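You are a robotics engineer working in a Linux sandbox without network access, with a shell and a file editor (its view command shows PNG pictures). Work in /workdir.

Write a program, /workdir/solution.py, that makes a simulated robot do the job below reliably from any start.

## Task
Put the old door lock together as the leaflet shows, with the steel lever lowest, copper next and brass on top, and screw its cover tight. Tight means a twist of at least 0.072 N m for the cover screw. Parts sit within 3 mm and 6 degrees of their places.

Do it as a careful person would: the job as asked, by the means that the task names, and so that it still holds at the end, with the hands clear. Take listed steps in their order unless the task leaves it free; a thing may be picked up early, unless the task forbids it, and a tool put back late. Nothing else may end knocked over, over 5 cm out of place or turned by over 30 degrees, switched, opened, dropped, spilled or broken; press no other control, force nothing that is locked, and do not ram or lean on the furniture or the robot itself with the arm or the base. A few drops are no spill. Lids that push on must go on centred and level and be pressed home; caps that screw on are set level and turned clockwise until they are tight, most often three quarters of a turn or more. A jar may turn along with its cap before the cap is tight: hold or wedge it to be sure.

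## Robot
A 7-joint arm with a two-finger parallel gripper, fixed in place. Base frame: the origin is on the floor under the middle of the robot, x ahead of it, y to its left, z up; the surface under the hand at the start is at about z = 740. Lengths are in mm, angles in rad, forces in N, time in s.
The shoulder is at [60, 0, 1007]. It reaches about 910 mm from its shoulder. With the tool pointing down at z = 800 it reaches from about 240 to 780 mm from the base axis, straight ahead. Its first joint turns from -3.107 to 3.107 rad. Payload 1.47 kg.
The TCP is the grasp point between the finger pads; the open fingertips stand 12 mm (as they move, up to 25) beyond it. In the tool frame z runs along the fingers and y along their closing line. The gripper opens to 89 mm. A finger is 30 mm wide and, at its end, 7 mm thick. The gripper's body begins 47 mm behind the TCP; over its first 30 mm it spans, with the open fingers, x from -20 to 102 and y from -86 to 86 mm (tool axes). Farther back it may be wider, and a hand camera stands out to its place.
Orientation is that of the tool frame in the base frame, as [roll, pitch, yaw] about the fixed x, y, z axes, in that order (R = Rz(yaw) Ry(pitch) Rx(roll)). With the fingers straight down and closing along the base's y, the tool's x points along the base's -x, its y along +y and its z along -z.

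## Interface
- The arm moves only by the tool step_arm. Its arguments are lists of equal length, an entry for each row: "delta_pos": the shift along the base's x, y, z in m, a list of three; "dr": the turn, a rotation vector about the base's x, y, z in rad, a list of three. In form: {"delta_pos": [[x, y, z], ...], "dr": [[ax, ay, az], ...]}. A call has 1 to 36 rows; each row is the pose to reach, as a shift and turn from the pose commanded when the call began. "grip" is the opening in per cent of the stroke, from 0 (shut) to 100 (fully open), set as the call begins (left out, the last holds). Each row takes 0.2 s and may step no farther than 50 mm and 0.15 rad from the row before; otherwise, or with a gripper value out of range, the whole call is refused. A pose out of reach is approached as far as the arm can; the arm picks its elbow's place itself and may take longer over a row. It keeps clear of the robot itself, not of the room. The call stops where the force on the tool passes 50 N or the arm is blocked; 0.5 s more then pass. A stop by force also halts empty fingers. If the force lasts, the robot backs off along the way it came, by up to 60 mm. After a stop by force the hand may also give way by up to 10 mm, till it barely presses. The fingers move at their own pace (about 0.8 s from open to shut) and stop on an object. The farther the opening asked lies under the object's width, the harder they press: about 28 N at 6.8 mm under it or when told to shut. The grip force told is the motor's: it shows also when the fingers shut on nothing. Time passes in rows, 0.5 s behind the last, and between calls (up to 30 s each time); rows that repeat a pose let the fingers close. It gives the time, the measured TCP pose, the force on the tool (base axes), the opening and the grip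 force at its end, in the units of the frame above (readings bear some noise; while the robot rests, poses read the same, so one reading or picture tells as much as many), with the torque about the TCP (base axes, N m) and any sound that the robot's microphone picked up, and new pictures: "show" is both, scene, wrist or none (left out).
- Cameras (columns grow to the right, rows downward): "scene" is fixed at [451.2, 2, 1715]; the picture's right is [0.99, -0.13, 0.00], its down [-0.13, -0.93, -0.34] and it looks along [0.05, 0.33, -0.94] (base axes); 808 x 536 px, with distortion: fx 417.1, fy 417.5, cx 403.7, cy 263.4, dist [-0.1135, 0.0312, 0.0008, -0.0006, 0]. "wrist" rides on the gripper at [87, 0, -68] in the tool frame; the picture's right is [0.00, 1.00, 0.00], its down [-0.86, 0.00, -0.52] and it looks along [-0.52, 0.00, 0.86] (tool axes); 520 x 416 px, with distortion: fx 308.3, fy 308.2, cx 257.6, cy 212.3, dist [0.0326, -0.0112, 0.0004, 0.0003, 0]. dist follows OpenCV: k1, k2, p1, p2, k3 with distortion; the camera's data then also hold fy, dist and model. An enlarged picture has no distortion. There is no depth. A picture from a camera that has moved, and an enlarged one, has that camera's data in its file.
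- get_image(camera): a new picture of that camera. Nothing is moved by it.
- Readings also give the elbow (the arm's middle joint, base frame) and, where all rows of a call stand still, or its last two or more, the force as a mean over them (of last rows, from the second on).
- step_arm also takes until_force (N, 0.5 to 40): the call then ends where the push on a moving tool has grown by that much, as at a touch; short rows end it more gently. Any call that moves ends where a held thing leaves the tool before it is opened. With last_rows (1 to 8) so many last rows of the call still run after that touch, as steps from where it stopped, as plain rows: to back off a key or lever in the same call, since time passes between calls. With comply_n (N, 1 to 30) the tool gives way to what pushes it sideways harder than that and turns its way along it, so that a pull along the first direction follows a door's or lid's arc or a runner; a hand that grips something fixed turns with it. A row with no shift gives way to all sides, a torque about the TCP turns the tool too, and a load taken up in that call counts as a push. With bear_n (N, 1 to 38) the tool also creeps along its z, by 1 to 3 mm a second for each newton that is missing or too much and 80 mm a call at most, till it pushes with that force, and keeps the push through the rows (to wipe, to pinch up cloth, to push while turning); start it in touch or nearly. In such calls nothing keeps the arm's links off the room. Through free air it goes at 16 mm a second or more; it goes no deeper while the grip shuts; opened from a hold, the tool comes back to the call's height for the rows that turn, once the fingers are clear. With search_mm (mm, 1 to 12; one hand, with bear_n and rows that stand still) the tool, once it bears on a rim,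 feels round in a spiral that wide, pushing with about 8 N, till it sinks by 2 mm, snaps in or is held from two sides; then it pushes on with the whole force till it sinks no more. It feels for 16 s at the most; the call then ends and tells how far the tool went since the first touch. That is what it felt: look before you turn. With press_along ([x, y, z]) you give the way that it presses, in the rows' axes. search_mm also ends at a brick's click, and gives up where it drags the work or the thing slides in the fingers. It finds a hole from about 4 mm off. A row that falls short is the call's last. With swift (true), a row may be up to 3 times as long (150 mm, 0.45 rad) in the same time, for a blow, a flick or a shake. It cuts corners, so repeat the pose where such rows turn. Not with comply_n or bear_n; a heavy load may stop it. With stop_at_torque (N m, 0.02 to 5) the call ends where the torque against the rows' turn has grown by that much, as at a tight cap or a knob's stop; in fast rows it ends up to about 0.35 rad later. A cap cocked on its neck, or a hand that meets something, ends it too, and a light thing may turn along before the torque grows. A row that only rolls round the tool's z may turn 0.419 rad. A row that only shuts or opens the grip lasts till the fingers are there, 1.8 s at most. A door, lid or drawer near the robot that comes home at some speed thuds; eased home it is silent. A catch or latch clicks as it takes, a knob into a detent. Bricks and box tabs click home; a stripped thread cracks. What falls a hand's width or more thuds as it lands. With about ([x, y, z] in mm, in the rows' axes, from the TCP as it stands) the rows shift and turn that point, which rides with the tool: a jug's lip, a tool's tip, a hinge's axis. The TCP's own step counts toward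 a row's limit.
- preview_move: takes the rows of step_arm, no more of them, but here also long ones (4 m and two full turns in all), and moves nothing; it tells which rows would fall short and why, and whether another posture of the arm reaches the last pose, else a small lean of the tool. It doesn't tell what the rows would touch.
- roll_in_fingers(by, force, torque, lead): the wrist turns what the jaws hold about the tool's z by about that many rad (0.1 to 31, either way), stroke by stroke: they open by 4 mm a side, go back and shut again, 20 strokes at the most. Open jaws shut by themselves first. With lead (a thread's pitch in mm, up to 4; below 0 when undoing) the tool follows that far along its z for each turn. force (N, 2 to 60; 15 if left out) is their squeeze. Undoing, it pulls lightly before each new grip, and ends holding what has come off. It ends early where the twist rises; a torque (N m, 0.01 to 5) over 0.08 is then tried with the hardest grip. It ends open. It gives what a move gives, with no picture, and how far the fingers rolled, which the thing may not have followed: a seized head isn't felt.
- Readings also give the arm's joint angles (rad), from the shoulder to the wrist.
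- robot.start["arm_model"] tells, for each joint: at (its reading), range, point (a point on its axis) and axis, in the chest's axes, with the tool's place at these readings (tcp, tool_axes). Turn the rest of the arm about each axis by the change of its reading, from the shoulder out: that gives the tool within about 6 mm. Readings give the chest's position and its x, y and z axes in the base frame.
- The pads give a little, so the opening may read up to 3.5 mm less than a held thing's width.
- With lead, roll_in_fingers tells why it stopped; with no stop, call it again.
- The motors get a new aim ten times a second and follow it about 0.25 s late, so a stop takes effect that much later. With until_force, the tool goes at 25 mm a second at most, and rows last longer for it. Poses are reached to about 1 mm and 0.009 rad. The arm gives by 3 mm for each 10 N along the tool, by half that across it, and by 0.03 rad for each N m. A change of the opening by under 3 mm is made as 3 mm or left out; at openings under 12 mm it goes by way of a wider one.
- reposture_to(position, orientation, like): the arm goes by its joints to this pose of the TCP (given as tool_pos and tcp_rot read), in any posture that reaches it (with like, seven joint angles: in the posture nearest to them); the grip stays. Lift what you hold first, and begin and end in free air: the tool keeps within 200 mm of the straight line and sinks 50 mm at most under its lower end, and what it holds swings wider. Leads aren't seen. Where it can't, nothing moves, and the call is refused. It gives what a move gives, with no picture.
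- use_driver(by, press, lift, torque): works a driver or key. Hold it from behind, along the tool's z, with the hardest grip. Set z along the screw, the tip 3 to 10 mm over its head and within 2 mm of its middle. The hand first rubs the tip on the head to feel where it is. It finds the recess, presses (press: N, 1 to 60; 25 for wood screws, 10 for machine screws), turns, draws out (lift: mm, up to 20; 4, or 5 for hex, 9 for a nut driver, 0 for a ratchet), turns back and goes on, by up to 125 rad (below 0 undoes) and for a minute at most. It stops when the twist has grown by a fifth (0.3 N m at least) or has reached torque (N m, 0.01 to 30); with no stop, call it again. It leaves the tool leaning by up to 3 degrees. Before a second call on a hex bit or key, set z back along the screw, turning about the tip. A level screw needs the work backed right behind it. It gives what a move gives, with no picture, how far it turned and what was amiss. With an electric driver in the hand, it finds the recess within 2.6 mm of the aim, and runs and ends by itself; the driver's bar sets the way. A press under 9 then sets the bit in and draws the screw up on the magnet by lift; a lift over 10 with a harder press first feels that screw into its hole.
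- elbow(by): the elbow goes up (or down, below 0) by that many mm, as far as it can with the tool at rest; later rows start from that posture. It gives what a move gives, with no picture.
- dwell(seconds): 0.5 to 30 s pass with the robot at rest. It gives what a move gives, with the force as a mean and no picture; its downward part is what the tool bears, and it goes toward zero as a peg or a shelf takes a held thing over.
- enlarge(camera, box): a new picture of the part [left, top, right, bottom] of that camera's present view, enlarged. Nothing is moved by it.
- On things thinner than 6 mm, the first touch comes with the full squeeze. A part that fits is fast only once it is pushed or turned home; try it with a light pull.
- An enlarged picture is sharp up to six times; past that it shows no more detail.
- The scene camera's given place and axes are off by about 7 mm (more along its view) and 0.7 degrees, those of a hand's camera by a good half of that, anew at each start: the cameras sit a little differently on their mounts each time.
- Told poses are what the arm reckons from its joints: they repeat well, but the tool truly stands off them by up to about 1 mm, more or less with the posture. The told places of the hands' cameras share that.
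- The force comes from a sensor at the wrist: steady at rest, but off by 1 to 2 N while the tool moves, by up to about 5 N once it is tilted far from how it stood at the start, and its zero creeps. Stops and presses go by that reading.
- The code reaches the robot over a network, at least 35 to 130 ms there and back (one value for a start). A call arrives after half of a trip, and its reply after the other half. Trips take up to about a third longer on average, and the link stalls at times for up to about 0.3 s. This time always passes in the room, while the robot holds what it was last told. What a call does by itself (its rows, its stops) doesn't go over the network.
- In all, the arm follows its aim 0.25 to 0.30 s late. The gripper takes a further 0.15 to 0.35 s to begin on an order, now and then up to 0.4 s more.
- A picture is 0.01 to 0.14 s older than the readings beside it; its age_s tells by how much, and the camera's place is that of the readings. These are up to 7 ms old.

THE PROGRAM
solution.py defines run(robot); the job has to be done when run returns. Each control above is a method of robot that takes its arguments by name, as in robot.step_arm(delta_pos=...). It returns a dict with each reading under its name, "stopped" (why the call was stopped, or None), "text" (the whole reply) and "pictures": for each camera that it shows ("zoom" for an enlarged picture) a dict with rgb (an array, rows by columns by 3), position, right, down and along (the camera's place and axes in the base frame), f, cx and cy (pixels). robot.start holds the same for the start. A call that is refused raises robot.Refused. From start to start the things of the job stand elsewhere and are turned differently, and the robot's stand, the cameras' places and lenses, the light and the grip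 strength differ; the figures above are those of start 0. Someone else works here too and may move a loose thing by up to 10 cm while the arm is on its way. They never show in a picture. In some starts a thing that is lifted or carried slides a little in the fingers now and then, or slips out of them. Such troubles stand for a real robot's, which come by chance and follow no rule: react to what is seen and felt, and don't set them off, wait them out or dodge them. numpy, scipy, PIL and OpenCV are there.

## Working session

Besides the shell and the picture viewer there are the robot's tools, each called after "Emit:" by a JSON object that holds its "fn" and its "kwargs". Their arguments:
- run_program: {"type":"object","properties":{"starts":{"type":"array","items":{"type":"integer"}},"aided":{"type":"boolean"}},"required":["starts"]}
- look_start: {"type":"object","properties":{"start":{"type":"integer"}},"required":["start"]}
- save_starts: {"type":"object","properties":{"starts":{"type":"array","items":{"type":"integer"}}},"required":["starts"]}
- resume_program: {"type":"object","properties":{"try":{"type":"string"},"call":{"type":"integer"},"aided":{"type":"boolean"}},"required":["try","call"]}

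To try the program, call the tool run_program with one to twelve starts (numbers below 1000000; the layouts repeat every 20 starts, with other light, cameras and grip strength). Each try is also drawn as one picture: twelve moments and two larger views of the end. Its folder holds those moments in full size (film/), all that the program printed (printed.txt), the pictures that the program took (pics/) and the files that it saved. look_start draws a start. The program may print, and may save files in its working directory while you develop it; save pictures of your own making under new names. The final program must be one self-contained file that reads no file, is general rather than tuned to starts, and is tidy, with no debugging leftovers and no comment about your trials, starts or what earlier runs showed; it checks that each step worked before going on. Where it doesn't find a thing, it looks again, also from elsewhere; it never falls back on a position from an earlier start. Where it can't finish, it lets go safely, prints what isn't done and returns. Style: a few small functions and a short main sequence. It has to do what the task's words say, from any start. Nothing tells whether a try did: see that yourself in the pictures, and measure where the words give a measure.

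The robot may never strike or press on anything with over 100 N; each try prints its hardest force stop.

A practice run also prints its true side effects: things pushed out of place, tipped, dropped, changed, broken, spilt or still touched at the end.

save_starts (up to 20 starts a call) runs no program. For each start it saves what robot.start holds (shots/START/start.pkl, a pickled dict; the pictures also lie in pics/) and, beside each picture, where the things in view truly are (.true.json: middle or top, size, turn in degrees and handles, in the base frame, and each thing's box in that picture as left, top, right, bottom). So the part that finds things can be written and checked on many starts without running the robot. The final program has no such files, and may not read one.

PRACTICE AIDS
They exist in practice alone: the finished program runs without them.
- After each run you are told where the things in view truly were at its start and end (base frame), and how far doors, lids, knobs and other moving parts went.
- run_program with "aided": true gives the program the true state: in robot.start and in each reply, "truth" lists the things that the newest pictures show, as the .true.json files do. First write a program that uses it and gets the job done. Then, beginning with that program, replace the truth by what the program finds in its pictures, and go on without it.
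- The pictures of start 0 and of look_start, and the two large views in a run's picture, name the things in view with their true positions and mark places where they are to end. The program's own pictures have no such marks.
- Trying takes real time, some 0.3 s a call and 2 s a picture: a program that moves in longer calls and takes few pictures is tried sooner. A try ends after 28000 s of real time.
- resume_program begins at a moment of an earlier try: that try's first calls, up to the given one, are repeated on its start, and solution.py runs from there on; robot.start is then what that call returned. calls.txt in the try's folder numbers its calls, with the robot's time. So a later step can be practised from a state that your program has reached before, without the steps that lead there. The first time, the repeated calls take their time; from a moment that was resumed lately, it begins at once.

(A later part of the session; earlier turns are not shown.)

```bash
cd /workdir; ls; ls runs; wc -l src/*.py debug.py src/debug.py 2>/dev/null; tail -150 runs/008_start0/printed.txt | cut -c1-400
```

```text
__pycache__
build.sh
dev
pics
runs
shots
solution.py
src
start0
truths.txt
002_start0
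003_start0
004_start0
005_start0
006_start0
007_start0
008_start0
  216 src/a_shapes.py
  126 src/b_vision.py
  138 src/c_arm.py
  312 src/d_job.py
   38 src/debug.py
   38 src/debug.py
  868 total
      [68] LEVER16 fit 0.83 moved [-0.02 -0.28 -0.17] [-0.12 -0.12  0.59] 0.2s
held 0.83 [-0.18 -0.21  0.17] [ 0.12 -0.12 -0.59] 28.1
      [69] LEVER16 fit 0.78 moved [ 0.18 -0.01  0.17] [ 0.02 -0.13  0.11] 0.2s
held 0.78 [-0.13  0.12 -0.17] [-0.02 -0.13 -0.11] 28.1
      [70] CASE fit 0.62 moved [0.19 0.28 0.22] [-0.   -0.03  0.02] 0.6s
clash 5
lowered 0.5 [ 0.82  0.2  -0.5 ] [0.6, -0.6, 0.3] [0.07, 0.12, 0.04] stopped in row 4: the force on the tool changed by as much as was asked; the commanded pose now lies on the row's line, as far along as the tool got
      [71] LEVER16 fit 0.81 moved [-0.42 -0.14  0.7 ] [ 0.14  0.01 -0.01] 0.2s
placed 0.81 [-0.19 -0.4   0.7 ] [ 0.14  0.01 -0.01]
== cover 314.7
plan 4 0.0 (0, -4.5, 5) [ 0. -0.  0.] 118.0
      [72] COVER fit 0.73 moved [-0.83  0.72  0.57] [-0.    0.    0.22] 0.5s
      [73] COVER fit 0.71 moved [-0.01 -0.1  -0.08] [-0.    0.   -0.02] 0.3s
lowered -0.3983932413898623 [-0.28 -0.29  0.4 ]
gripped 7.9 28.0 [-1.4, -0.6, 2.5] [0.21, 0.22, 0.17]
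      [74] COVER fit 0.73 moved [ 0.59  0.04 -0.33] [-0.49 -0.28 -0.18] 0.5s
held 0.73 [-0.37  0.46  0.33] [ 0.49 -0.28  0.18] 7.9
      [75] COVER fit 0.73 moved [ 0.01  0.03 -0.22] [-0.07 -0.08  0.04] 0.3s
held 0.73 [0.02 0.03 0.22] [ 0.07 -0.08 -0.04] 7.9
      [76] CASE fit 0.72 moved [ 0.34 -0.19 -0.64] [-0.05 -0.09  0.12] 0.7s
clash 0
lowered 1.13 [ 0.37  0.55 -1.13] [0.3, -0.3, -2.3] [0.13, 0.13, 0.03] stopped in row 4: the force on the tool changed by as much as was asked; the commanded pose now lies on the row's line, as far along as the tool got
      [77] COVER fit 0.76 moved [0.1  1.06 1.27] [-0.26 -0.02 -0.18] 0.7s
placed 0.76 [-0.67  0.78  1.27] [-0.26 -0.02 -0.18]
== screw 349.8
plan 3 0.0 (0, 0, 15) [ 0. -0.  0.] 77.0
      [78] SCREW fit 0.73 moved [-0.72 -0.02  0.03] [ 0. -0. -0.] 0.1s
      [79] SCREW fit 0.71 moved [-0.06 -0.1   0.04] [ 0. -0.  0.] 0.1s
lowered 0.17557905707891056 [ 0.23 -0.37 -0.18]
gripped 8.9 28.0 [0.6, -0.1, -0.1] [0.03, 0.09, 0.03]
      [80] SCREW fit 0.77 moved [ 0.01 -0.37  0.04] [-0.28 -0.75 -0.  ] 0.1s
held 0.77 [-0.36 -0.08 -0.04] [-0.13 -0.79 -0.01] 8.9
      [81] SCREW fit 0.76 moved [ 0.4  -0.18  0.04] [ 0.01 -0.16  0.01] 0.1s
held 0.76 [-0.28  0.34 -0.05] [-0.09 -0.13 -0.01] 8.9
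      [82] COVER fit 0.67 moved [ 0.19 -0.14 -0.01] [ 0.06 -0.02  0.  ] 0.4s
clash 0
lowered 15.15 [  0.37   0.07 -15.15] [0.5, -0.1, 0.2] [-0.01, 0.05, 0.04] stopped in row 4: the force on the tool changed by as much as was asked; the commanded pose now lies on the row's line, as far along as the tool got
time: 397.7
tool_pos: [407.5, 411.2, 816.9]
tcp_rot: [-3.126, 0.0, 0.603]
force: [0.0, -0.2, -0.1]
mean force: [-0.03, -0.12, -0.3]
moment: [0.04, -0.01, 0.03]
width: 0.0
grasp_force: 23.0
joint angles: [0.988, 0.419, -0.133, 1.951, 0.099, 0.773, 0.194]
elbow: [158.1, 135.0, 1253.0]
chest position: [-0.1, 0.0, 1006.8]
chest axes: [[1.0, 0.0, 0.0], [0.0, 1.0, 0.0], [0.0, 0.0, 1.0]]
fingers rolled: 4.363
strokes: 2
stopped: the grip shut on nothing
      [83] SCREW fit 0.00 moved [0. 0. 0.] [ 0.  0. -0.] 0.1s
screw at [-37.28   7.2   -0.66]
time: 400.0
tool_pos: [407.5, 411.2, 816.9]
tcp_rot: [-3.126, 0.0, 0.603]
force: [0.0, -0.2, -0.3]
mean force: [-0.04, -0.13, -0.3]
moment: [0.04, 0.0, 0.03]
width: 0.0
grasp_force: 22.9
joint angles: [0.988, 0.419, -0.133, 1.951, 0.099, 0.773, 0.194]
elbow: [158.1, 135.0, 1253.0]
chest position: [-0.1, 0.0, 1006.8]
chest axes: [[1.0, 0.0, 0.0], [0.0, 1.0, 0.0], [0.0, 0.0, 1.0]]
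fingers rolled: 0.0
strokes: 0
stopped: the jaws are shut, and hold nothing
      [84] SCREW fit 0.00 moved [0. 0. 0.] [ 0.  0. -0.] 0.1s
screw at [-37.28   7.2   -0.66]
time: 402.3
tool_pos: [407.5, 411.2, 816.9]
tcp_rot: [-3.126, 0.0, 0.603]
force: [0.0, 0.0, -0.3]
mean force: [-0.05, -0.11, -0.3]
moment: [0.02, 0.0, 0.03]
width: 0.0
grasp_force: 22.4
joint angles: [0.988, 0.419, -0.133, 1.951, 0.099, 0.773, 0.194]
elbow: [158.1, 135.0, 1253.0]
chest position: [-0.1, 0.0, 1006.8]
chest axes: [[1.0, 0.0, 0.0], [0.0, 1.0, 0.0], [0.0, 0.0, 1.0]]
fingers rolled: 0.0
strokes: 0
stopped: the jaws are shut, and hold nothing
      [85] SCREW fit 0.00 moved [0. 0. 0.] [ 0.  0. -0.] 0.1s
screw at [-37.28   7.2   -0.66]
time: 404.7
tool_pos: [407.5, 411.2, 816.9]
tcp_rot: [-3.126, 0.0, 0.603]
force: [-0.1, -0.1, -0.3]
mean force: [-0.07, -0.09, -0.29]
moment: [0.03, -0.01, 0.03]
width: 0.0
grasp_force: 22.7
joint angles: [0.988, 0.419, -0.133, 1.951, 0.099, 0.773, 0.194]
elbow: [158.1, 135.0, 1253.0]
chest position: [-0.1, 0.0, 1006.8]
chest axes: [[1.0, 0.0, 0.0], [0.0, 1.0, 0.0], [0.0, 0.0, 1.0]]
fingers rolled: 0.0
strokes: 0
stopped: the jaws are shut, and hold nothing
      [86] SCREW fit 0.00 moved [0. 0. 0.] [ 0.  0. -0.] 0.0s
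screw at [-37.28   7.2   -0.66]
== rose 406.7
plan 9 180.0 (0, 6, -1) [ 5. -0.  0.] -133.0
      [87] ROSE fit 0.67 moved [-0.6   0.67  1.11] [-0.    0.    0.17] 0.2s
      [88] ROSE fit 0.73 moved [-0.18 -0.01  0.7 ] [ 0.    0.   -0.01] 0.3s
lowered 0.14212905571768344 [-0.06  0.39 -0.14]
gripped 46.1 27.0 [0.0, -0.1, 0.1] [0.03, 0.01, 0.03]
      [89] ROSE fit 0.76 moved [-1.36 -0.2   0.42] [ 0.41 -0.09  0.26] 0.3s
held 0.76 [ 0.62  1.24 -0.37] [-0.07  0.41 -0.27] 46.1
      [90] ROSE fit 0.72 moved [-0.07  1.3   0.01] [ 0.38  0.   -0.23] 0.2s
held 0.72 [ 0.87 -0.97  0.04] [-0.01  0.38  0.23] 46.1
      [91] COVER fit 0.53 moved [-0.4  -0.18 -0.22] [0.08 0.08 0.08] 0.2s
clash 0
lowered 2.09 [ 0.68 -0.17 -2.05] [0.3, -0.1, 0.4] [0.01, 0.09, 0.04] stopped in row 4: the force on the tool changed by as much as was asked; the commanded pose now lies on the row's line, as far along as the tool got
      [92] ROSE fit 0.78 moved [-0.4   0.03  2.  ] [ 0.12  0.06 -0.09] 0.2s
placed 0.78 [-0.31 -0.26  1.99] [ 0.12  0.06 -0.09]
== knob 449.0
plan 1 0.0 (0, 0, 50) [-0. -0. -0.] 29.0
      [93] KNOB fit 0.62 moved [-0.52  0.69  0.29] [-0.    0.   -0.37] 0.2s
      [94] KNOB fit 0.61 moved [0.11 0.01 0.17] [0. 0. 0.] 0.3s
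lowered 0.3606062544568486 [-0.06 -0.06 -0.36]
gripped 49.9 27.4 [0.8, 0.0, -0.3] [0.01, 0.12, 0.03]
      [95] KNOB fit 0.53 moved [-0.28 -0.06 -0.77] [-0.27 -0.43 -1.08] 0.3s
held 0.53 [-0.24 -0.15  0.77] [-0.43 -0.26  1.08] 49.9
      [96] KNOB fit 0.50 moved [-0.32 -0.04  0.1 ] [ 0.25  0.01 -0.15] 0.2s
held 0.5 [-0.25 -0.21 -0.1 ] [0.   0.25 0.15] 49.9
      [97] COVER fit 0.55 moved [-0.38 -0.21 -0.03] [ 0.06 -0.01  0.06] 0.4s
clash 0
lowered 0.55 [ 0.44 -0.07 -0.55] [0.2, -0.3, 0.0] [0.06, 0.06, 0.03] stopped in row 4: the force on the tool changed by as much as was asked; the commanded pose now lies on the row's line, as far along as the tool got
      [98] KNOB fit 0.59 moved [-0.05 -0.3   1.25] [ 0.23  0.23 -0.07] 0.4s
placed 0.59 [ 0.04 -0.1   1.25] [ 0.23  0.23 -0.07]
== key 491.0
plan 4 0.0 (0, 0, 48) [ 0. -0.  0.] 113.0
      [99] KEY fit 0.77 moved [-0.43 -0.06  0.06] [-0.    0.    0.04] 0.4s
      [100] KEY fit 0.78 moved [0.14 0.15 0.08] [-0.    0.   -0.01] 0.2s
lowered -0.3364863954754022 [-0.69 -0.71  0.34]
gripped 4.1 25.7 [0.1, 0.0, 0.4] [0.02, 0.03, 0.03]
      [101] KEY fit 0.70 moved [ 0.59 -0.81  0.11] [-0.52 -0.48 -0.73] 0.3s
held 0.7 [-0.99 -0.15 -0.11] [ 0.52 -0.49  0.73] 4.1
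      [102] KEY fit 0.47 moved [-0.11 -0.18  0.03] [0.03 0.13 0.  ] 0.3s
held 0.47 [-0.05 -0.21 -0.03] [-0.03  0.13 -0.  ] 4.1
      [103] COVER fit 0.70 moved [-0.34 -0.12  0.04] [ 0.1   0.04 -0.01] 0.5s
clash 0
lowered -0.56 [-1.   -0.25  0.55] [0.6, -0.1, 0.8] [-0.02, 0.1, 0.03] stopped in row 4: the force on the tool changed by as much as was asked; the commanded pose now lies on the row's line, as far along as the tool got
      [104] KEY fit 0.76 moved [ 0.15 -0.14  0.3 ] [0.13 0.35 0.48] 0.2s
placed 0.76 [0.   0.08 0.3 ] [0.13 0.35 0.48]
```

```bash
cd /workdir; cat src/a_shapes.py src/b_vision.py
```

```text
"""Puts the old door lock together as its leaflet shows.

Every part is found by fitting a model of its edges to pictures of the wrist camera, measured again
in the fingers just over its place, let down until it touches, and checked by depth and by sight.
Lengths are in mm, angles in degrees, poses are 4 x 4 matrices in the base frame.
"""
from dataclasses import dataclass

import cv2
import numpy as np
from numpy.linalg import inv, norm
from scipy.optimize import least_squares
from scipy.spatial.transform import Rotation


# ---------------------------------------------------------------- poses and solids

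def pose(x=0, y=0, z=0, *turn):
    """A shift, and a turn given as a rotation vector."""
    T = np.eye(4)
    T[:3, 3] = x, y, z
    if turn:
        T[:3, :3] = Rotation.from_rotvec(turn, degrees=True).as_matrix()
    return T


def spin(angle):
    return pose(0, 0, 0, 0, 0, angle)


def raised(T, height):
    return pose(0, 0, height) @ T


def turn_of(T):
    return Rotation.from_matrix(T[:3, :3]).as_rotvec(degrees=True)


def apply(T, points):
    return np.asarray(points, float) @ T[:3, :3].T + T[:3, 3]


def unit(v):
    return v / np.maximum(norm(v, axis=-1, keepdims=True), 1e-9)


def bearing(v):
    return np.degrees(np.arctan2(v[1], v[0]))


def wrap(angle, period=360):
    return (angle + period / 2) % period - period / 2


def rect(x0, x1, y0, y1):
    return np.array([(x0, y0), (x1, y0), (x1, y1), (x0, y1)], float)


def oval(x, y, width, height=None):
    a = np.linspace(0, 2 * np.pi, 32, endpoint=False)
    return np.c_[x + np.cos(a) * width / 2, y + np.sin(a) * (height or width) / 2]


def loft(*levels):
    """A body through (outline, z) levels; outlines run anticlockwise."""
    return np.array([np.c_[outline, np.full(len(outline), z)] for outline, z in levels], float)


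def prism(outline, z0, z1):
    return loft((outline, z0), (outline, z1))


def box(x0, x1, y0, y1, z0, z1):
    return prism(rect(x0, x1, y0, y1), z0, z1)


def lathe(x, y, *profile):
    """A round body through (diameter, z) levels."""
    return loft(*[(oval(x, y, diameter), z) for diameter, z in profile])


def rod(x, y, diameter, z0, z1):
    return lathe(x, y, (diameter, z0), (diameter, z1))


def upright(body):
    return body[..., [0, 2, 1]] * [1, -1, 1]


def edges(body, sign):
    """Each edge of a body as its two ends and the normals of its two faces."""
    after = np.roll(body, -1, 1)
    sides = sign * unit(np.cross(after[:-1] - body[1:], after[1:] - body[:-1]))
    cap = np.broadcast_to(unit(np.cross(body[0], after[0]).sum(0)), body[:1].shape)
    faces = np.concatenate([-cap, sides, cap])
    rings = np.stack([body, after, faces[:-1], faces[1:]], 2)
    ribs = np.stack([body[:-1], body[1:], np.roll(sides, 1, 1), sides], 2)
    return np.concatenate([rings.reshape(-1, 4, 3), ribs.reshape(-1, 4, 3)])


class Shape:
    """Points along the edges of some bodies, and a grid of cells that tells what they hide."""
    CELL = 0.5

    def __init__(self, solids, holes=()):
        bodies = [(body, 1) for body in solids] + [(body, -1) for body in holes]
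        found = np.concatenate([edges(*body) for body in bodies])
        counts = np.ceil(norm(found[:, 1] - found[:, 0], axis=1) / 1.5 + 1e-6).astype(int)
        shares = np.concatenate([(np.arange(n) + 0.5) / n for n in counts])[:, None]
        found = np.repeat(found, counts, 0)
        self.points = found[:, 0] + shares * (found[:, 1] - found[:, 0])
        self.steps = (found[:, 1] - found[:, 0]) / np.repeat(counts, counts)[:, None]
        self.normals = found[:, 2:]
        self.low, self.high = self.points.min(0) - 1, self.points.max(0) + 1
        self.middle, self.radius = (self.low + self.high) / 2, norm(self.high - self.low) / 2
        self.cells = np.zeros(np.ceil((self.high - self.low) / self.CELL).astype(int) + 1, np.uint8)
        for body, sign in bodies:
            self.fill((body - self.low) / self.CELL, int(sign > 0))

    def fill(self, body, value):
        axis = np.ptp(body[0], axis=0).argmin()
        body = body[np.argsort(body[:, 0, axis])]
        levels, layers = body[:, 0, axis], np.moveaxis(self.cells, axis, 0)
        for k in range(int(levels[0] + 0.99), int(levels[-1] + 1.01)):
            place = np.interp(k, levels, np.arange(len(levels)))
            i = min(int(place), len(levels) - 2)
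            outline = np.delete(body[i] + (place - i) * (body[i + 1] - body[i]), axis, 1)
            corners = np.rint(outline[:, ::-1] * 16).astype(np.int32)
            layers[k] = cv2.fillPoly(layers[k].copy(), [corners], value, shift=4)

    def at(self, T):
        return apply(T, self.points[::2])

    def holds(self, points):
        i = np.clip(np.rint((points - self.low) / self.CELL).astype(int), 0, np.array(self.cells.shape) - 1)
        return self.cells[i[..., 0], i[..., 1], i[..., 2]] > 0

    def hides(self, points, eye):
        rays = eye - points + 1e-6
        a, b = (self.low - points) / rays, (self.high - points) / rays
        first = np.maximum(np.minimum(a, b).max(1), 1 / norm(rays, axis=1))
        last = np.minimum(np.maximum(a, b).min(1), 1)
        hit = last > first
        shares = np.linspace(first[hit], last[hit], 30)[..., None]
        hit[hit] = self.holds(points[hit] + shares * rays[hit]).any(0)
        return hit

    def outline(self, T, eye, others=()):
        """The edge points that show from the eye, past the (shape, pose) pairs in others."""
        own_eye = apply(inv(T), eye)
        front = np.einsum('nkc,nc->nk', self.normals, own_eye - self.points) > 0
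        sharp = (self.normals[:, 0] * self.normals[:, 1]).sum(1) < 0.8
        i = np.flatnonzero((front[:, 0] != front[:, 1]) | (sharp & front[:, 0]))
        points = self.points[i] + 0.7 * unit((self.normals[i] * front[i, :, None]).sum(1))
        hidden = self.hides(points, own_eye)
        for shape, place in others:
            hidden |= shape.hides(apply(inv(place) @ T, points), apply(inv(place), eye))
        return i[~hidden]


# ---------------------------------------------------------------- the lock

FLOOR = 21  # the case's frame has its origin on its floor, this far over the bench
DOWELS = (-60, 49), (64, -47)
SCREW_AT, PIVOT_AT, HUB_AT, KEY_AT = (-36, 9), (30, -16), (32, 30), (4, -42)


def case_shape():
    wall = [(-75, -58), (75, -58), (75, 58), (-75, 58), (-75, 39.8), (-71, 39.8), (-71, 54), (71, 54),
            (71, -54), (-71, -54), (-71, -29.9), (-75, -29.9)]
    jig = [box(-95, 95, -78, 78, -FLOOR, -4), box(-30, 30, 58, 72, -4, 6.5), box(-30, 30, -72, -58, -4, 6.5)]
    shell = [box(-75, 75, -58, 58, -4, 0), prism(wall, 0, 16), box(-75, -71, -2.1, 20.1, 0, 16)]
    face = [box(-78, -75, a, b, -4, 16) for a, b in ((-70, -29.9), (-2.1, 20.1), (39.8, 70))]
    fittings = [rod(*SCREW_AT, 11, 0, 16), lathe(*PIVOT_AT, (6, 0), (6, 13), (3.6, 16)),
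                rod(*HUB_AT, 27.2, 0, 3.2), rod(*KEY_AT, 12, 0, 2.6), box(0, 3, 22, 38, 0, 6.7),
                rod(23.5, 13.5, 4, 0, 11), rod(40.5, 13.5, 4, 0, 11),
                box(-18, -14, 21.3, 26.3, 0, 10), box(-18, -14, 33.7, 38.7, 0, 10)]
    for dowel in DOWELS:
        fittings += [rod(*dowel, 9, 0, 16), lathe(*dowel, (4.4, 16), (4.4, 20), (2.2, 22.2))]
    holes = [rod(*SCREW_AT, 5, 4, 16), rod(*HUB_AT, 22.8, 0, 3.2), rod(*KEY_AT, 7.2, 0, 2.6)]
    return Shape(jig + shell + face + fittings, holes)


def lever_shape(belly, gate):
    outline = [(-70, -12), (-42, -12), (-32, -belly), (-18, -belly), (-8, -12), (5, -10), (10, -4), (10, 4),
               (5, 10), (-8, 12), (-70, 12)]
    window = [(-61.8, -4.35), (-40.1, -4.35), (-40.1, 4.35), (-48, 4.35), (-48, gate), (-53.7, gate),
              (-53.7, 4.35), (-61.8, 4.35)]
    return Shape([prism(outline, 0, 3)], [prism(window, 0, 3), rod(0, 0, 6.8, 0, 3)])


def cover_shape():
    a = np.linspace(-2.5, 2.5, 15)
    keyhole = np.r_[np.c_[np.cos(a), np.sin(a)] * 3.4 + KEY_AT, [(-9.3, -40.05), (-9.3, -43.95)]]
    solids = [box(-75, 75, -58, 58, 0, 3.2), box(-18, 17.3, -8, -1, 3.2, 15),
              lathe(*HUB_AT, (22, 3.2), (22, 13), (20, 15))]
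    holes = [rod(*HUB_AT, 12, 0, 15), rod(*SCREW_AT, 5.6, 0, 3.2), prism(keyhole, 0, 3.5)]
    return Shape(solids, holes + [rod(*dowel, 5.2, 0, 3.2) for dowel in DOWELS])


CASE, COVER = case_shape(), cover_shape()
HUB = Shape([rod(0, 0, 22, 0, 15.3), rod(0, 0, 15.6, 15.3, 18.8), box(-3, 3, -19.5, 19.5, 5.8, 13.8)],
            [box(-4.2, 4.2, -4.2, 4.2, 0, 18.8)])
DEAD_BOLT = Shape([box(-65.5, -31.6, -12.8, 12.8, 0, 13.5), box(-31.6, 65.5, -10, 10, 0, 3),
                   lathe(-0.6, 0, (5, 3), (5, 13), (3, 15))], [box(44.5, 56.4, -3.5, 3.5, 0, 3)])
LATCH = Shape([loft((rect(-42, -6.4, -9.05, 9.05), 0), (rect(-31.4, -6.4, -9.05, 9.05), 13.5)),
               box(-6.4, 36.5, -3, 3, 0, 7), box(36.5, 42, -11, 11, 0, 12)])
SCREW = Shape([rod(0, 0, 5, 0, 15.5), lathe(0, 0, (8.6, 15.5), (8.6, 18.7), (6.6, 20))])
ROSE = Shape([lathe(0, 0, (46, 0), (46, 6), (42, 8), (30, 9.5))], [rod(0, 0, 23.1, 0, 9.5)])
KEY = Shape([rod(0, 0, 6, 0, 45), rod(0, 0, 8, 23, 25.5), upright(prism(oval(0, 55, 28, 22), -2, 2))],
            [upright(prism(oval(0, 55, 17, 11), -2, 2))])
KNOB = Shape([box(-4, 4, -4, 4, 0, 27.5), rod(0, 0, 17.8, 27.5, 44),
              lathe(0, 0, (20, 44), (33, 46), (45, 52), (50.4, 58), (50.4, 60), (45.5, 66), (38.5, 71), (20, 74))])
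RACK = Shape([box(-100, 100, -25, 25, 0, 24)])
FINGER = Shape([box(-15.5, 15.5, -0.3, 7.5, 0, 41), loft((rect(-7, 7, 0, 14), 7), (rect(-8, 8, 0, 15), 35)),
                loft((rect(-16, 16, -1, 14), 41), (rect(-18, 18, -1, 45), 75))])


# ---------------------------------------------------------------- seeing

class Picture:
    def __init__(self, data, mount):
        self.rgb, self.f = data['rgb'], data['f']
        self.lens = np.array([[self.f, 0, data['cx']], [0, data.get('fy', self.f), data['cy']], [0, 0, 1]])
        if 'dist' in data:
            self.rgb = cv2.undistort(self.rgb, self.lens, np.array(data['dist']))
        axes = Rotation.from_matrix(np.c_[data['right'], data['down'], data['along']])
        self.camera = pose(*data['position'], *axes.as_rotvec(degrees=True)) @ mount
        soft = cv2.GaussianBlur(self.rgb.astype(np.float32), (0, 0), 1.0)
        self.slopes = [cv2.Sobel(soft, -1, 1, 0) / 8, cv2.Sobel(soft, -1, 0, 1) / 8]
        self.grain = 4 * np.median(norm(self.slopes[0], axis=2)) + 0.3

    def project(self, points):
        """Pixels of points given in the camera's frame."""
        return (points / np.maximum(points[..., 2:], 1) @ self.lens.T)[..., :2]

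    def outline(self, shape, T, others):
        i = shape.outline(T, self.camera[:3, 3], others)
        pixels = self.project(apply(inv(self.camera) @ T, shape.points[i]))
        return i[((pixels > 3) & (pixels < np.array(self.rgb.shape[1::-1]) - 4)).all(1)]

    def directions(self, blur):
        """How clearly an edge runs through each pixel, for each of twelve directions."""
        gx, gy = self.slopes
        strength = (gx * gx + gy * gy).sum(2) + self.grain ** 2
        cos, sin = (cv2.GaussianBlur(c.sum(2) / strength, (0, 0), blur) for c in (gy * gy - gx * gx, -2 * gx * gy))
        return [np.float32(cos * np.cos(a) + sin * np.sin(a)) for a in np.arange(12) * np.pi / 6]


def nearest_edges(picture, shape, i, C, reach):
    """For points i of a shape at C in the camera's frame: the nearest edge's pixel, normal and clearness."""
    points = apply(C, shape.points[i])
    pixels, scale = picture.project(points), picture.f / points[:, 2]
    steps = picture.project(apply(C, shape.points[i] + shape.steps[i])) - pixels
    along = unit(steps)
    across = along[:, ::-1] * [1, -1]
    spread = np.maximum(reach * scale, 1.0)
    half = int(2.5 * np.median(spread)) + 2
    offsets = np.arange(-half, half + 1)
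    lines = np.float32(pixels[:, None] + offsets[:, None] * across[:, None])
    gx, gy = (cv2.remap(slope, lines, None, cv2.INTER_LINEAR) for slope in picture.slopes)
    steep, skew = (norm(gx * d[:, None, :1] + gy * d[:, None, 1:], axis=2) for d in (across, along))
    a, b, c = steep[:, :-2], steep[:, 1:-1], steep[:, 2:]
    offsets = offsets[1:-1] + np.clip((c - a) / np.maximum(2 * (2 * b - a - c), 1e-6), -0.5, 0.5)
    clear = np.maximum(b - 1.5 * skew[:, 1:-1], 0) ** 2
    clear = (b >= a) * (b > c) * clear / (clear + picture.grain ** 2) * np.exp(-0.5 * (offsets / spread[:, None]) ** 2)
    best = np.arange(len(i)), clear.argmax(1)
    return pixels + offsets[best][:, None] * across, across / scale[:, None], clear[best], norm(steps, axis=1) / scale


def adjust(shape, views, place, x, sigma, reach):
    """Refines x, expected within sigma of zero, till the shape at place(x, picture) lies on the views' edges.

    Views are (picture, edge points) pairs. Returns x and the share of the outline that the pictures bear out.
    """
    for reach in np.geomspace(reach, 0.25, 8):
        normal, pull = np.diag(sigma ** -2.0), -x / sigma ** 2
        borne = whole = 1e-6
        for picture, i in views:
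            edge, across, clear, length = nearest_edges(picture, shape, i, place(x, picture), reach)
            misses = np.array([((picture.project(apply(place(x + d, picture), shape.points[i])) - edge) * across).sum(1)
                               for d in np.eye(len(x) + 1, len(x), -1) * 0.01])
            slopes = (misses[1:] - misses[0]) / 0.01
            weighted = slopes * clear * length / (10 * reach ** 2)
            normal, pull = normal + weighted @ slopes.T, pull - weighted @ misses[0]
            borne, whole = borne + clear @ length, whole + length.sum()
        x = x + np.linalg.solve(normal, pull)
    return x, borne / whole if whole > 15 else 0.0


def guesses(picture, shape, frame, T, sigma, others, count):
    """Tries the two freest shifts and the freest turn of a frame that carries the shape at T.

    Returns the offsets at which the outline meets most edges, with their scores, and the step between tries.
    """
    shifts, turn = np.argsort(sigma[:3])[1:], 3 + np.argmax(sigma[3:])
    to_camera, carried = inv(picture.camera) @ frame, inv(frame) @ T
    scale = picture.f / apply(to_camera @ carried, shape.middle)[2]
    step = np.clip(sigma[:3].max() / 12, 0.4, 0.4 * np.sqrt(shape.radius))
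    grids = [np.arange(-n, n + 1) * step for n in np.int32(2.5 * sigma[shifts] / step)]
    sweep = min(180, 2.5 * sigma[turn])
    angles = np.linspace(-sweep, sweep, 2 * int(np.radians(sweep) * shape.radius / (2 * step)) + 3)
    directions, axes = picture.directions(0.6 * step * scale), to_camera[:3, shifts]
    unlikely = np.add.outer((grids[1] / sigma[shifts[1]]) ** 2, (grids[0] / sigma[shifts[0]]) ** 2)
    tries = []
    for angle in angles:
        x = np.eye(6)[turn] * angle
        C = to_camera @ pose(*x) @ carried
        i = shape.outline(picture.camera @ C, picture.camera[:3, 3], others)
        points = apply(C, shape.points[i])
        steps = picture.project(apply(C, shape.points[i] + shape.steps[i])) - picture.project(points)
        lengths = np.cumsum(np.r_[1e-9, norm(steps, axis=1)])
        score = np.zeros(unlikely.shape, np.float32)
        for k in np.searchsorted(lengths, np.linspace(0, lengths[-1], 92)[1:-1])[:90 * len(i)] - 1:
            H = picture.lens @ np.c_[axes * step, points[k] + axes @ [grids[0][0], grids[1][0]]]
            direction = directions[round(bearing(steps[k]) / 15) % 12]
            score += cv2.warpPerspective(direction, H, score.shape[::-1], flags=cv2.WARP_INVERSE_MAP)
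        score = score / 90 - 0.005 * (unlikely + (angle / sigma[turn]) ** 2)
        peaks = np.argwhere(score == cv2.dilate(score, np.ones((7, 7))))
        for row, column in peaks[np.argsort(-score[tuple(peaks.T)])[:count]]:
            x[shifts] = grids[0][column], grids[1][row]
            tries.append((score[row, column], x.copy()))
    best, ends = [], np.array([shape.low, shape.high])
    for score, x in sorted(tries, key=lambda t: -t[0]):
        if len(best) < count and all(norm(apply(pose(*x) @ carried, ends) - apply(pose(*y) @ carried, ends)) > 4 * step
                                     for _, y in best):
            best.append((score, x))
    return best, step


def locate(pictures, shape, T, sigma, others=(), frame=None):
    """Where a shape expected at T is, and how well it fits; sigma is the doubt along and about a frame's axes."""
    frame = T @ pose(*shape.middle) if frame is None else frame
    sigma, carried = np.maximum(sigma, 1e-3), inv(frame) @ T
    starts, step = guesses(pictures[0], shape, frame, T, sigma, others, 3)
    fits = [(T, 0.0)]
    for _, x in starts:
        views = [(p, p.outline(shape, frame @ pose(*x) @ carried, others)) for p in pictures]
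        x, fit = adjust(shape, [view for view in views if len(view[1])],
                        lambda x, picture: inv(picture.camera) @ frame @ pose(*x) @ carried, x, sigma, 1.2 * step)
        fits.append((frame @ pose(*x) @ carried, fit - 0.003 * ((x / sigma) ** 2).sum()))
    return max(fits, key=lambda found: found[1])
```

```bash
cd /workdir; cat src/c_arm.py; cat build.sh; cat src/debug.py
```

```text
# ---------------------------------------------------------------- the hand

DOWN = pose(0, 0, 0, 180, 0, 0)
UP = np.array([0.0, 0.0, 1.0])
STROKE = 89.0


class Trouble(Exception):
    """A step did not work."""


def hand_pose(point, heading, lean=(0, 0, 0)):
    """The tool pointing down with its camera toward heading, then leant by a level rotation vector."""
    return pose(*point, *lean) @ spin(heading) @ DOWN


def lean_of(T):
    axis = np.cross([0, 0, -1], T[:3, 2])
    return unit(axis) * np.degrees(np.arctan2(norm(axis), -T[2, 2]))


def heading_of(T):
    return bearing((pose(0, 0, 0, *-lean_of(T)) @ T)[:3, 0])


def wrist_roll(T):
    """The camera's side, counted from the side away from the robot; the wrist cannot pass 180."""
    return wrap(heading_of(T) - bearing(T[:3, 3]))


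def path(start, goal, pace):
    """Poses pace mm apart on a straight line, with the wrist turning the way that its joint allows."""
    shift, lean = (goal - start)[:3, 3], lean_of(goal) - lean_of(start)
    roll = wrist_roll(goal) - wrist_roll(start) + wrap(bearing(goal[:3, 3]) - bearing(start[:3, 3]))
    count = int(max(norm(shift) / pace, (abs(roll) + norm(lean)) / 8)) + 1
    return [hand_pose(start[:3, 3] + share * shift, heading_of(start) + share * roll, lean_of(start) + share * lean)
            for share in np.linspace(0, 1, count + 1)[1:]]


def fingertips(width):
    """How far the fingertips stand beyond the TCP; they swing on 60 mm links."""
    return np.sqrt(60 ** 2 - (width / 2 - 7) ** 2) - 35.1


def hand_boxes(width):
    """The room that fingers, links, body and camera take, as pairs of corners in the tool's frame."""
    gap, tip = width / 2, fingertips(width)
    right = np.array([[(-15, gap, tip - 41), (15, gap + 7, tip - 2)], [(-6, gap, tip - 41), (6, gap + 13, tip - 7)],
                      [(-20, 0, -200), (20, max(65, gap + 42), tip - 45)], [(-45, 0, -200), (102, 25, -47)]])
    return np.sort(np.concatenate([right, right * [1, -1, 1]]), axis=1)


def clash(T, boxes, points, margin):
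    """How many of the points lie in or near boxes carried at T."""
    points = apply(inv(T), points)
    return sum(((points > low - margin) & (points < high + margin)).all(1).sum() for low, high in boxes)


class Hand:
    def __init__(self, robot):
        self.robot, self.mount = robot, np.eye(4)
        self.read(robot.start)
        start = Picture(robot.start['pictures']['wrist'], self.mount)
        self.told_camera, self.lens = inv(self.pose) @ start.camera, start.lens
        self.size = np.array(start.rgb.shape[1::-1])
        self.shoulder = np.add(robot.start['chest position'], robot.start['arm_model']['point'][1])

    def read(self, reply):
        self.reply, self.width = reply, reply['width']
        self.pose = pose(*reply['tool_pos'], *Rotation.from_euler('xyz', reply['tcp_rot']).as_rotvec(degrees=True))
        return not reply['stopped']

    def reaches(self, T):
        wrist = apply(inv(T), self.shoulder) + [0, 0, 247]
        return np.hypot(norm(wrist[:2]) - 76, wrist[2]) < 638 and abs(wrist_roll(T)) < 160

    def follow(self, poses, **options):
        """Runs through poses as seen from the measured one; tells whether nothing stopped the hand."""
        origin = self.pose
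        for k in range(0, len(poses), 20):
            rows = poses[k:k + 20]
            shifts = [((T - origin)[:3, 3] / 1000).tolist() for T in rows]
            turns = [np.radians(turn_of(T @ inv(origin))).tolist() for T in rows]
            if not self.read(self.robot.step_arm(delta_pos=shifts, dr=turns, **options)):
                return False
            origin = rows[-1]
        return True

    def move(self, goal, pace=40.0, rest=0, **options):
        return self.follow(path(self.pose, goal, pace) + [goal] * rest, **options)

    def go(self, goal, **options):
        if not self.move(goal, rest=2, **options):
            raise Trouble('the arm was stopped: ' + self.reply['stopped'])

    def settle(self, goal, within=0.2):
        """Goes to a pose and corrects what the readings show to be left over."""
        for _ in range(5):
            self.go(goal, pace=10)
            left = inv(goal) @ self.pose
            if norm(left[:2, 3]) < within and abs(left[2, 3]) < 2 * within and norm(turn_of(left)) < within:
                break

    def lower(self, goal, up, force=4.0):
        """Comes down the line through goal, in legs that each steer back to it, till it touches; returns the way left."""
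        for height in np.linspace((self.pose - goal)[:3, 3] @ up, 0, int(norm((self.pose - goal)[:3, 3]) / 9) + 2)[1:]:
            if not self.move(pose(*height * up) @ goal, pace=2, until_force=force):
                break
        return (self.pose - goal)[:3, 3] @ up

    def grip(self, width):
        self.follow([self.pose] * 6, grip=float(np.clip(width / STROKE * 100, 0, 100)))

    def fingers(self):
        return [(FINGER, self.pose @ spin(side) @ pose(0, self.width / 2, fingertips(self.width), 0, 180, 0))
                for side in (0, 180)]

    def look(self, points=None, margin=0.0):
        """A picture that frames the points with margin mm about them, or the camera's whole view."""
        low, high = np.zeros(2), self.size
        if points is not None:
            seen = apply(inv(self.pose @ self.told_camera @ self.mount), points)
            depth = np.maximum(seen[:, 2:], 20)
            pixels = np.clip((seen / depth @ self.lens.T)[:, :2], 0, self.size)
            span = np.ptp(pixels, axis=0) + 2 * margin * self.lens[0, 0] / depth.mean()
            half = self.size * np.clip((span / self.size).max(), 1 / 6, 1) / 2
            middle = np.clip((pixels.min(0) + pixels.max(0)) / 2, half, self.size - half)
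            low, high = middle - half, middle + half
        reply = self.robot.enlarge(camera='wrist', box=[int(v) for v in (*low, *high)])
        return Picture(reply['pictures']['zoom'], self.mount)

    def viewpoint(self, target, distance):
        """The pose that has the camera straight over the target, with the fingers out of the way."""
        T = hand_pose((0, 0, 0), bearing(target)) @ pose(0, 0, 0, 0, 24, 0)
        T[:3, 3] = target + distance * UP - T[:3, :3] @ self.told_camera[:3, 3]
        return T
#!/bin/bash
cd /workdir/src; cat a_shapes.py b_vision.py c_arm.py d_job.py "$@" > ../solution.py; python3 -m py_compile ../solution.py && wc -l ../solution.py


# ================================================================ development only
import os, pickle, time
np.set_printoptions(precision=2, suppress=True, linewidth=200)
_locate, _run, TRUTH, LOG = locate, run, {}, []
SHAPES = {'CASE': CASE, 'COVER': COVER, 'HUB': HUB, 'DEAD_BOLT': DEAD_BOLT, 'LATCH': LATCH, 'SCREW': SCREW, 'ROSE': ROSE, 'KEY': KEY, 'KNOB': KNOB, 'RACK': RACK, 'FINGER': FINGER}
def _name(shape):
    for k, v in SHAPES.items():
        if v is shape: return k
    return 'LEVER%d' % round(-shape.low[1] - 1) if abs(shape.high[2] - 4) < .1 else 'X'
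def locate(pictures, shape, T, sigma, others=(), frame=None):
    t = time.process_time()
    R, fit = _locate(pictures, shape, T, sigma, others, frame)
    n = len(LOG)
    LOG.append(dict(pictures=[(p.data, p.mount) for p in pictures], shape=_name(shape), T=T, sigma=sigma, others=[(_name(s), P) for s, P in others], frame=frame, R=R, fit=fit))
    print(f'      [{n}] {_name(shape)} fit {fit:.2f} moved {apply(R, shape.middle) - apply(T, shape.middle)} {turn_of(inv(T) @ R)} {time.process_time() - t:.1f}s')
    return R, fit
_init = Picture.__init__
def _picture(self, data, mount):
    _init(self, data, mount)
    self.data, self.mount = dict(data, rgb=cv2.imencode('.jpg', data['rgb'], [cv2.IMWRITE_JPEG_QUALITY, 98, cv2.IMWRITE_JPEG_SAMPLING_FACTOR, cv2.IMWRITE_JPEG_SAMPLING_FACTOR_444])[1]), mount
Picture.__init__ = _picture
def run(robot):
    for t in robot.start.get('truth', []): TRUTH[t['name']] = t
    try:
        _run(robot)
    finally:
        pickle.dump(LOG, open('log.pkl', 'wb'))

_survey = Bench.survey
def _truth_survey(self, wanted, first=()):
    if not TRUTH or len(first): return _survey(self, wanted, first)
    for part in wanted:
        t = next(t for n, t in TRUTH.items() if n.endswith(part.name))
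        part.pose = pose(*t['centre'][:2], t['foot_top_z'][0] - 740 + self.table, 0, 0, t['yaw']) @ pose(30 * ('lever' in part.name), 1 * ('lever' in part.name))
    self.rack = self.parts[-1].pose @ inv(pose(*self.parts[-1].in_rack))
Bench.survey = _truth_survey
```

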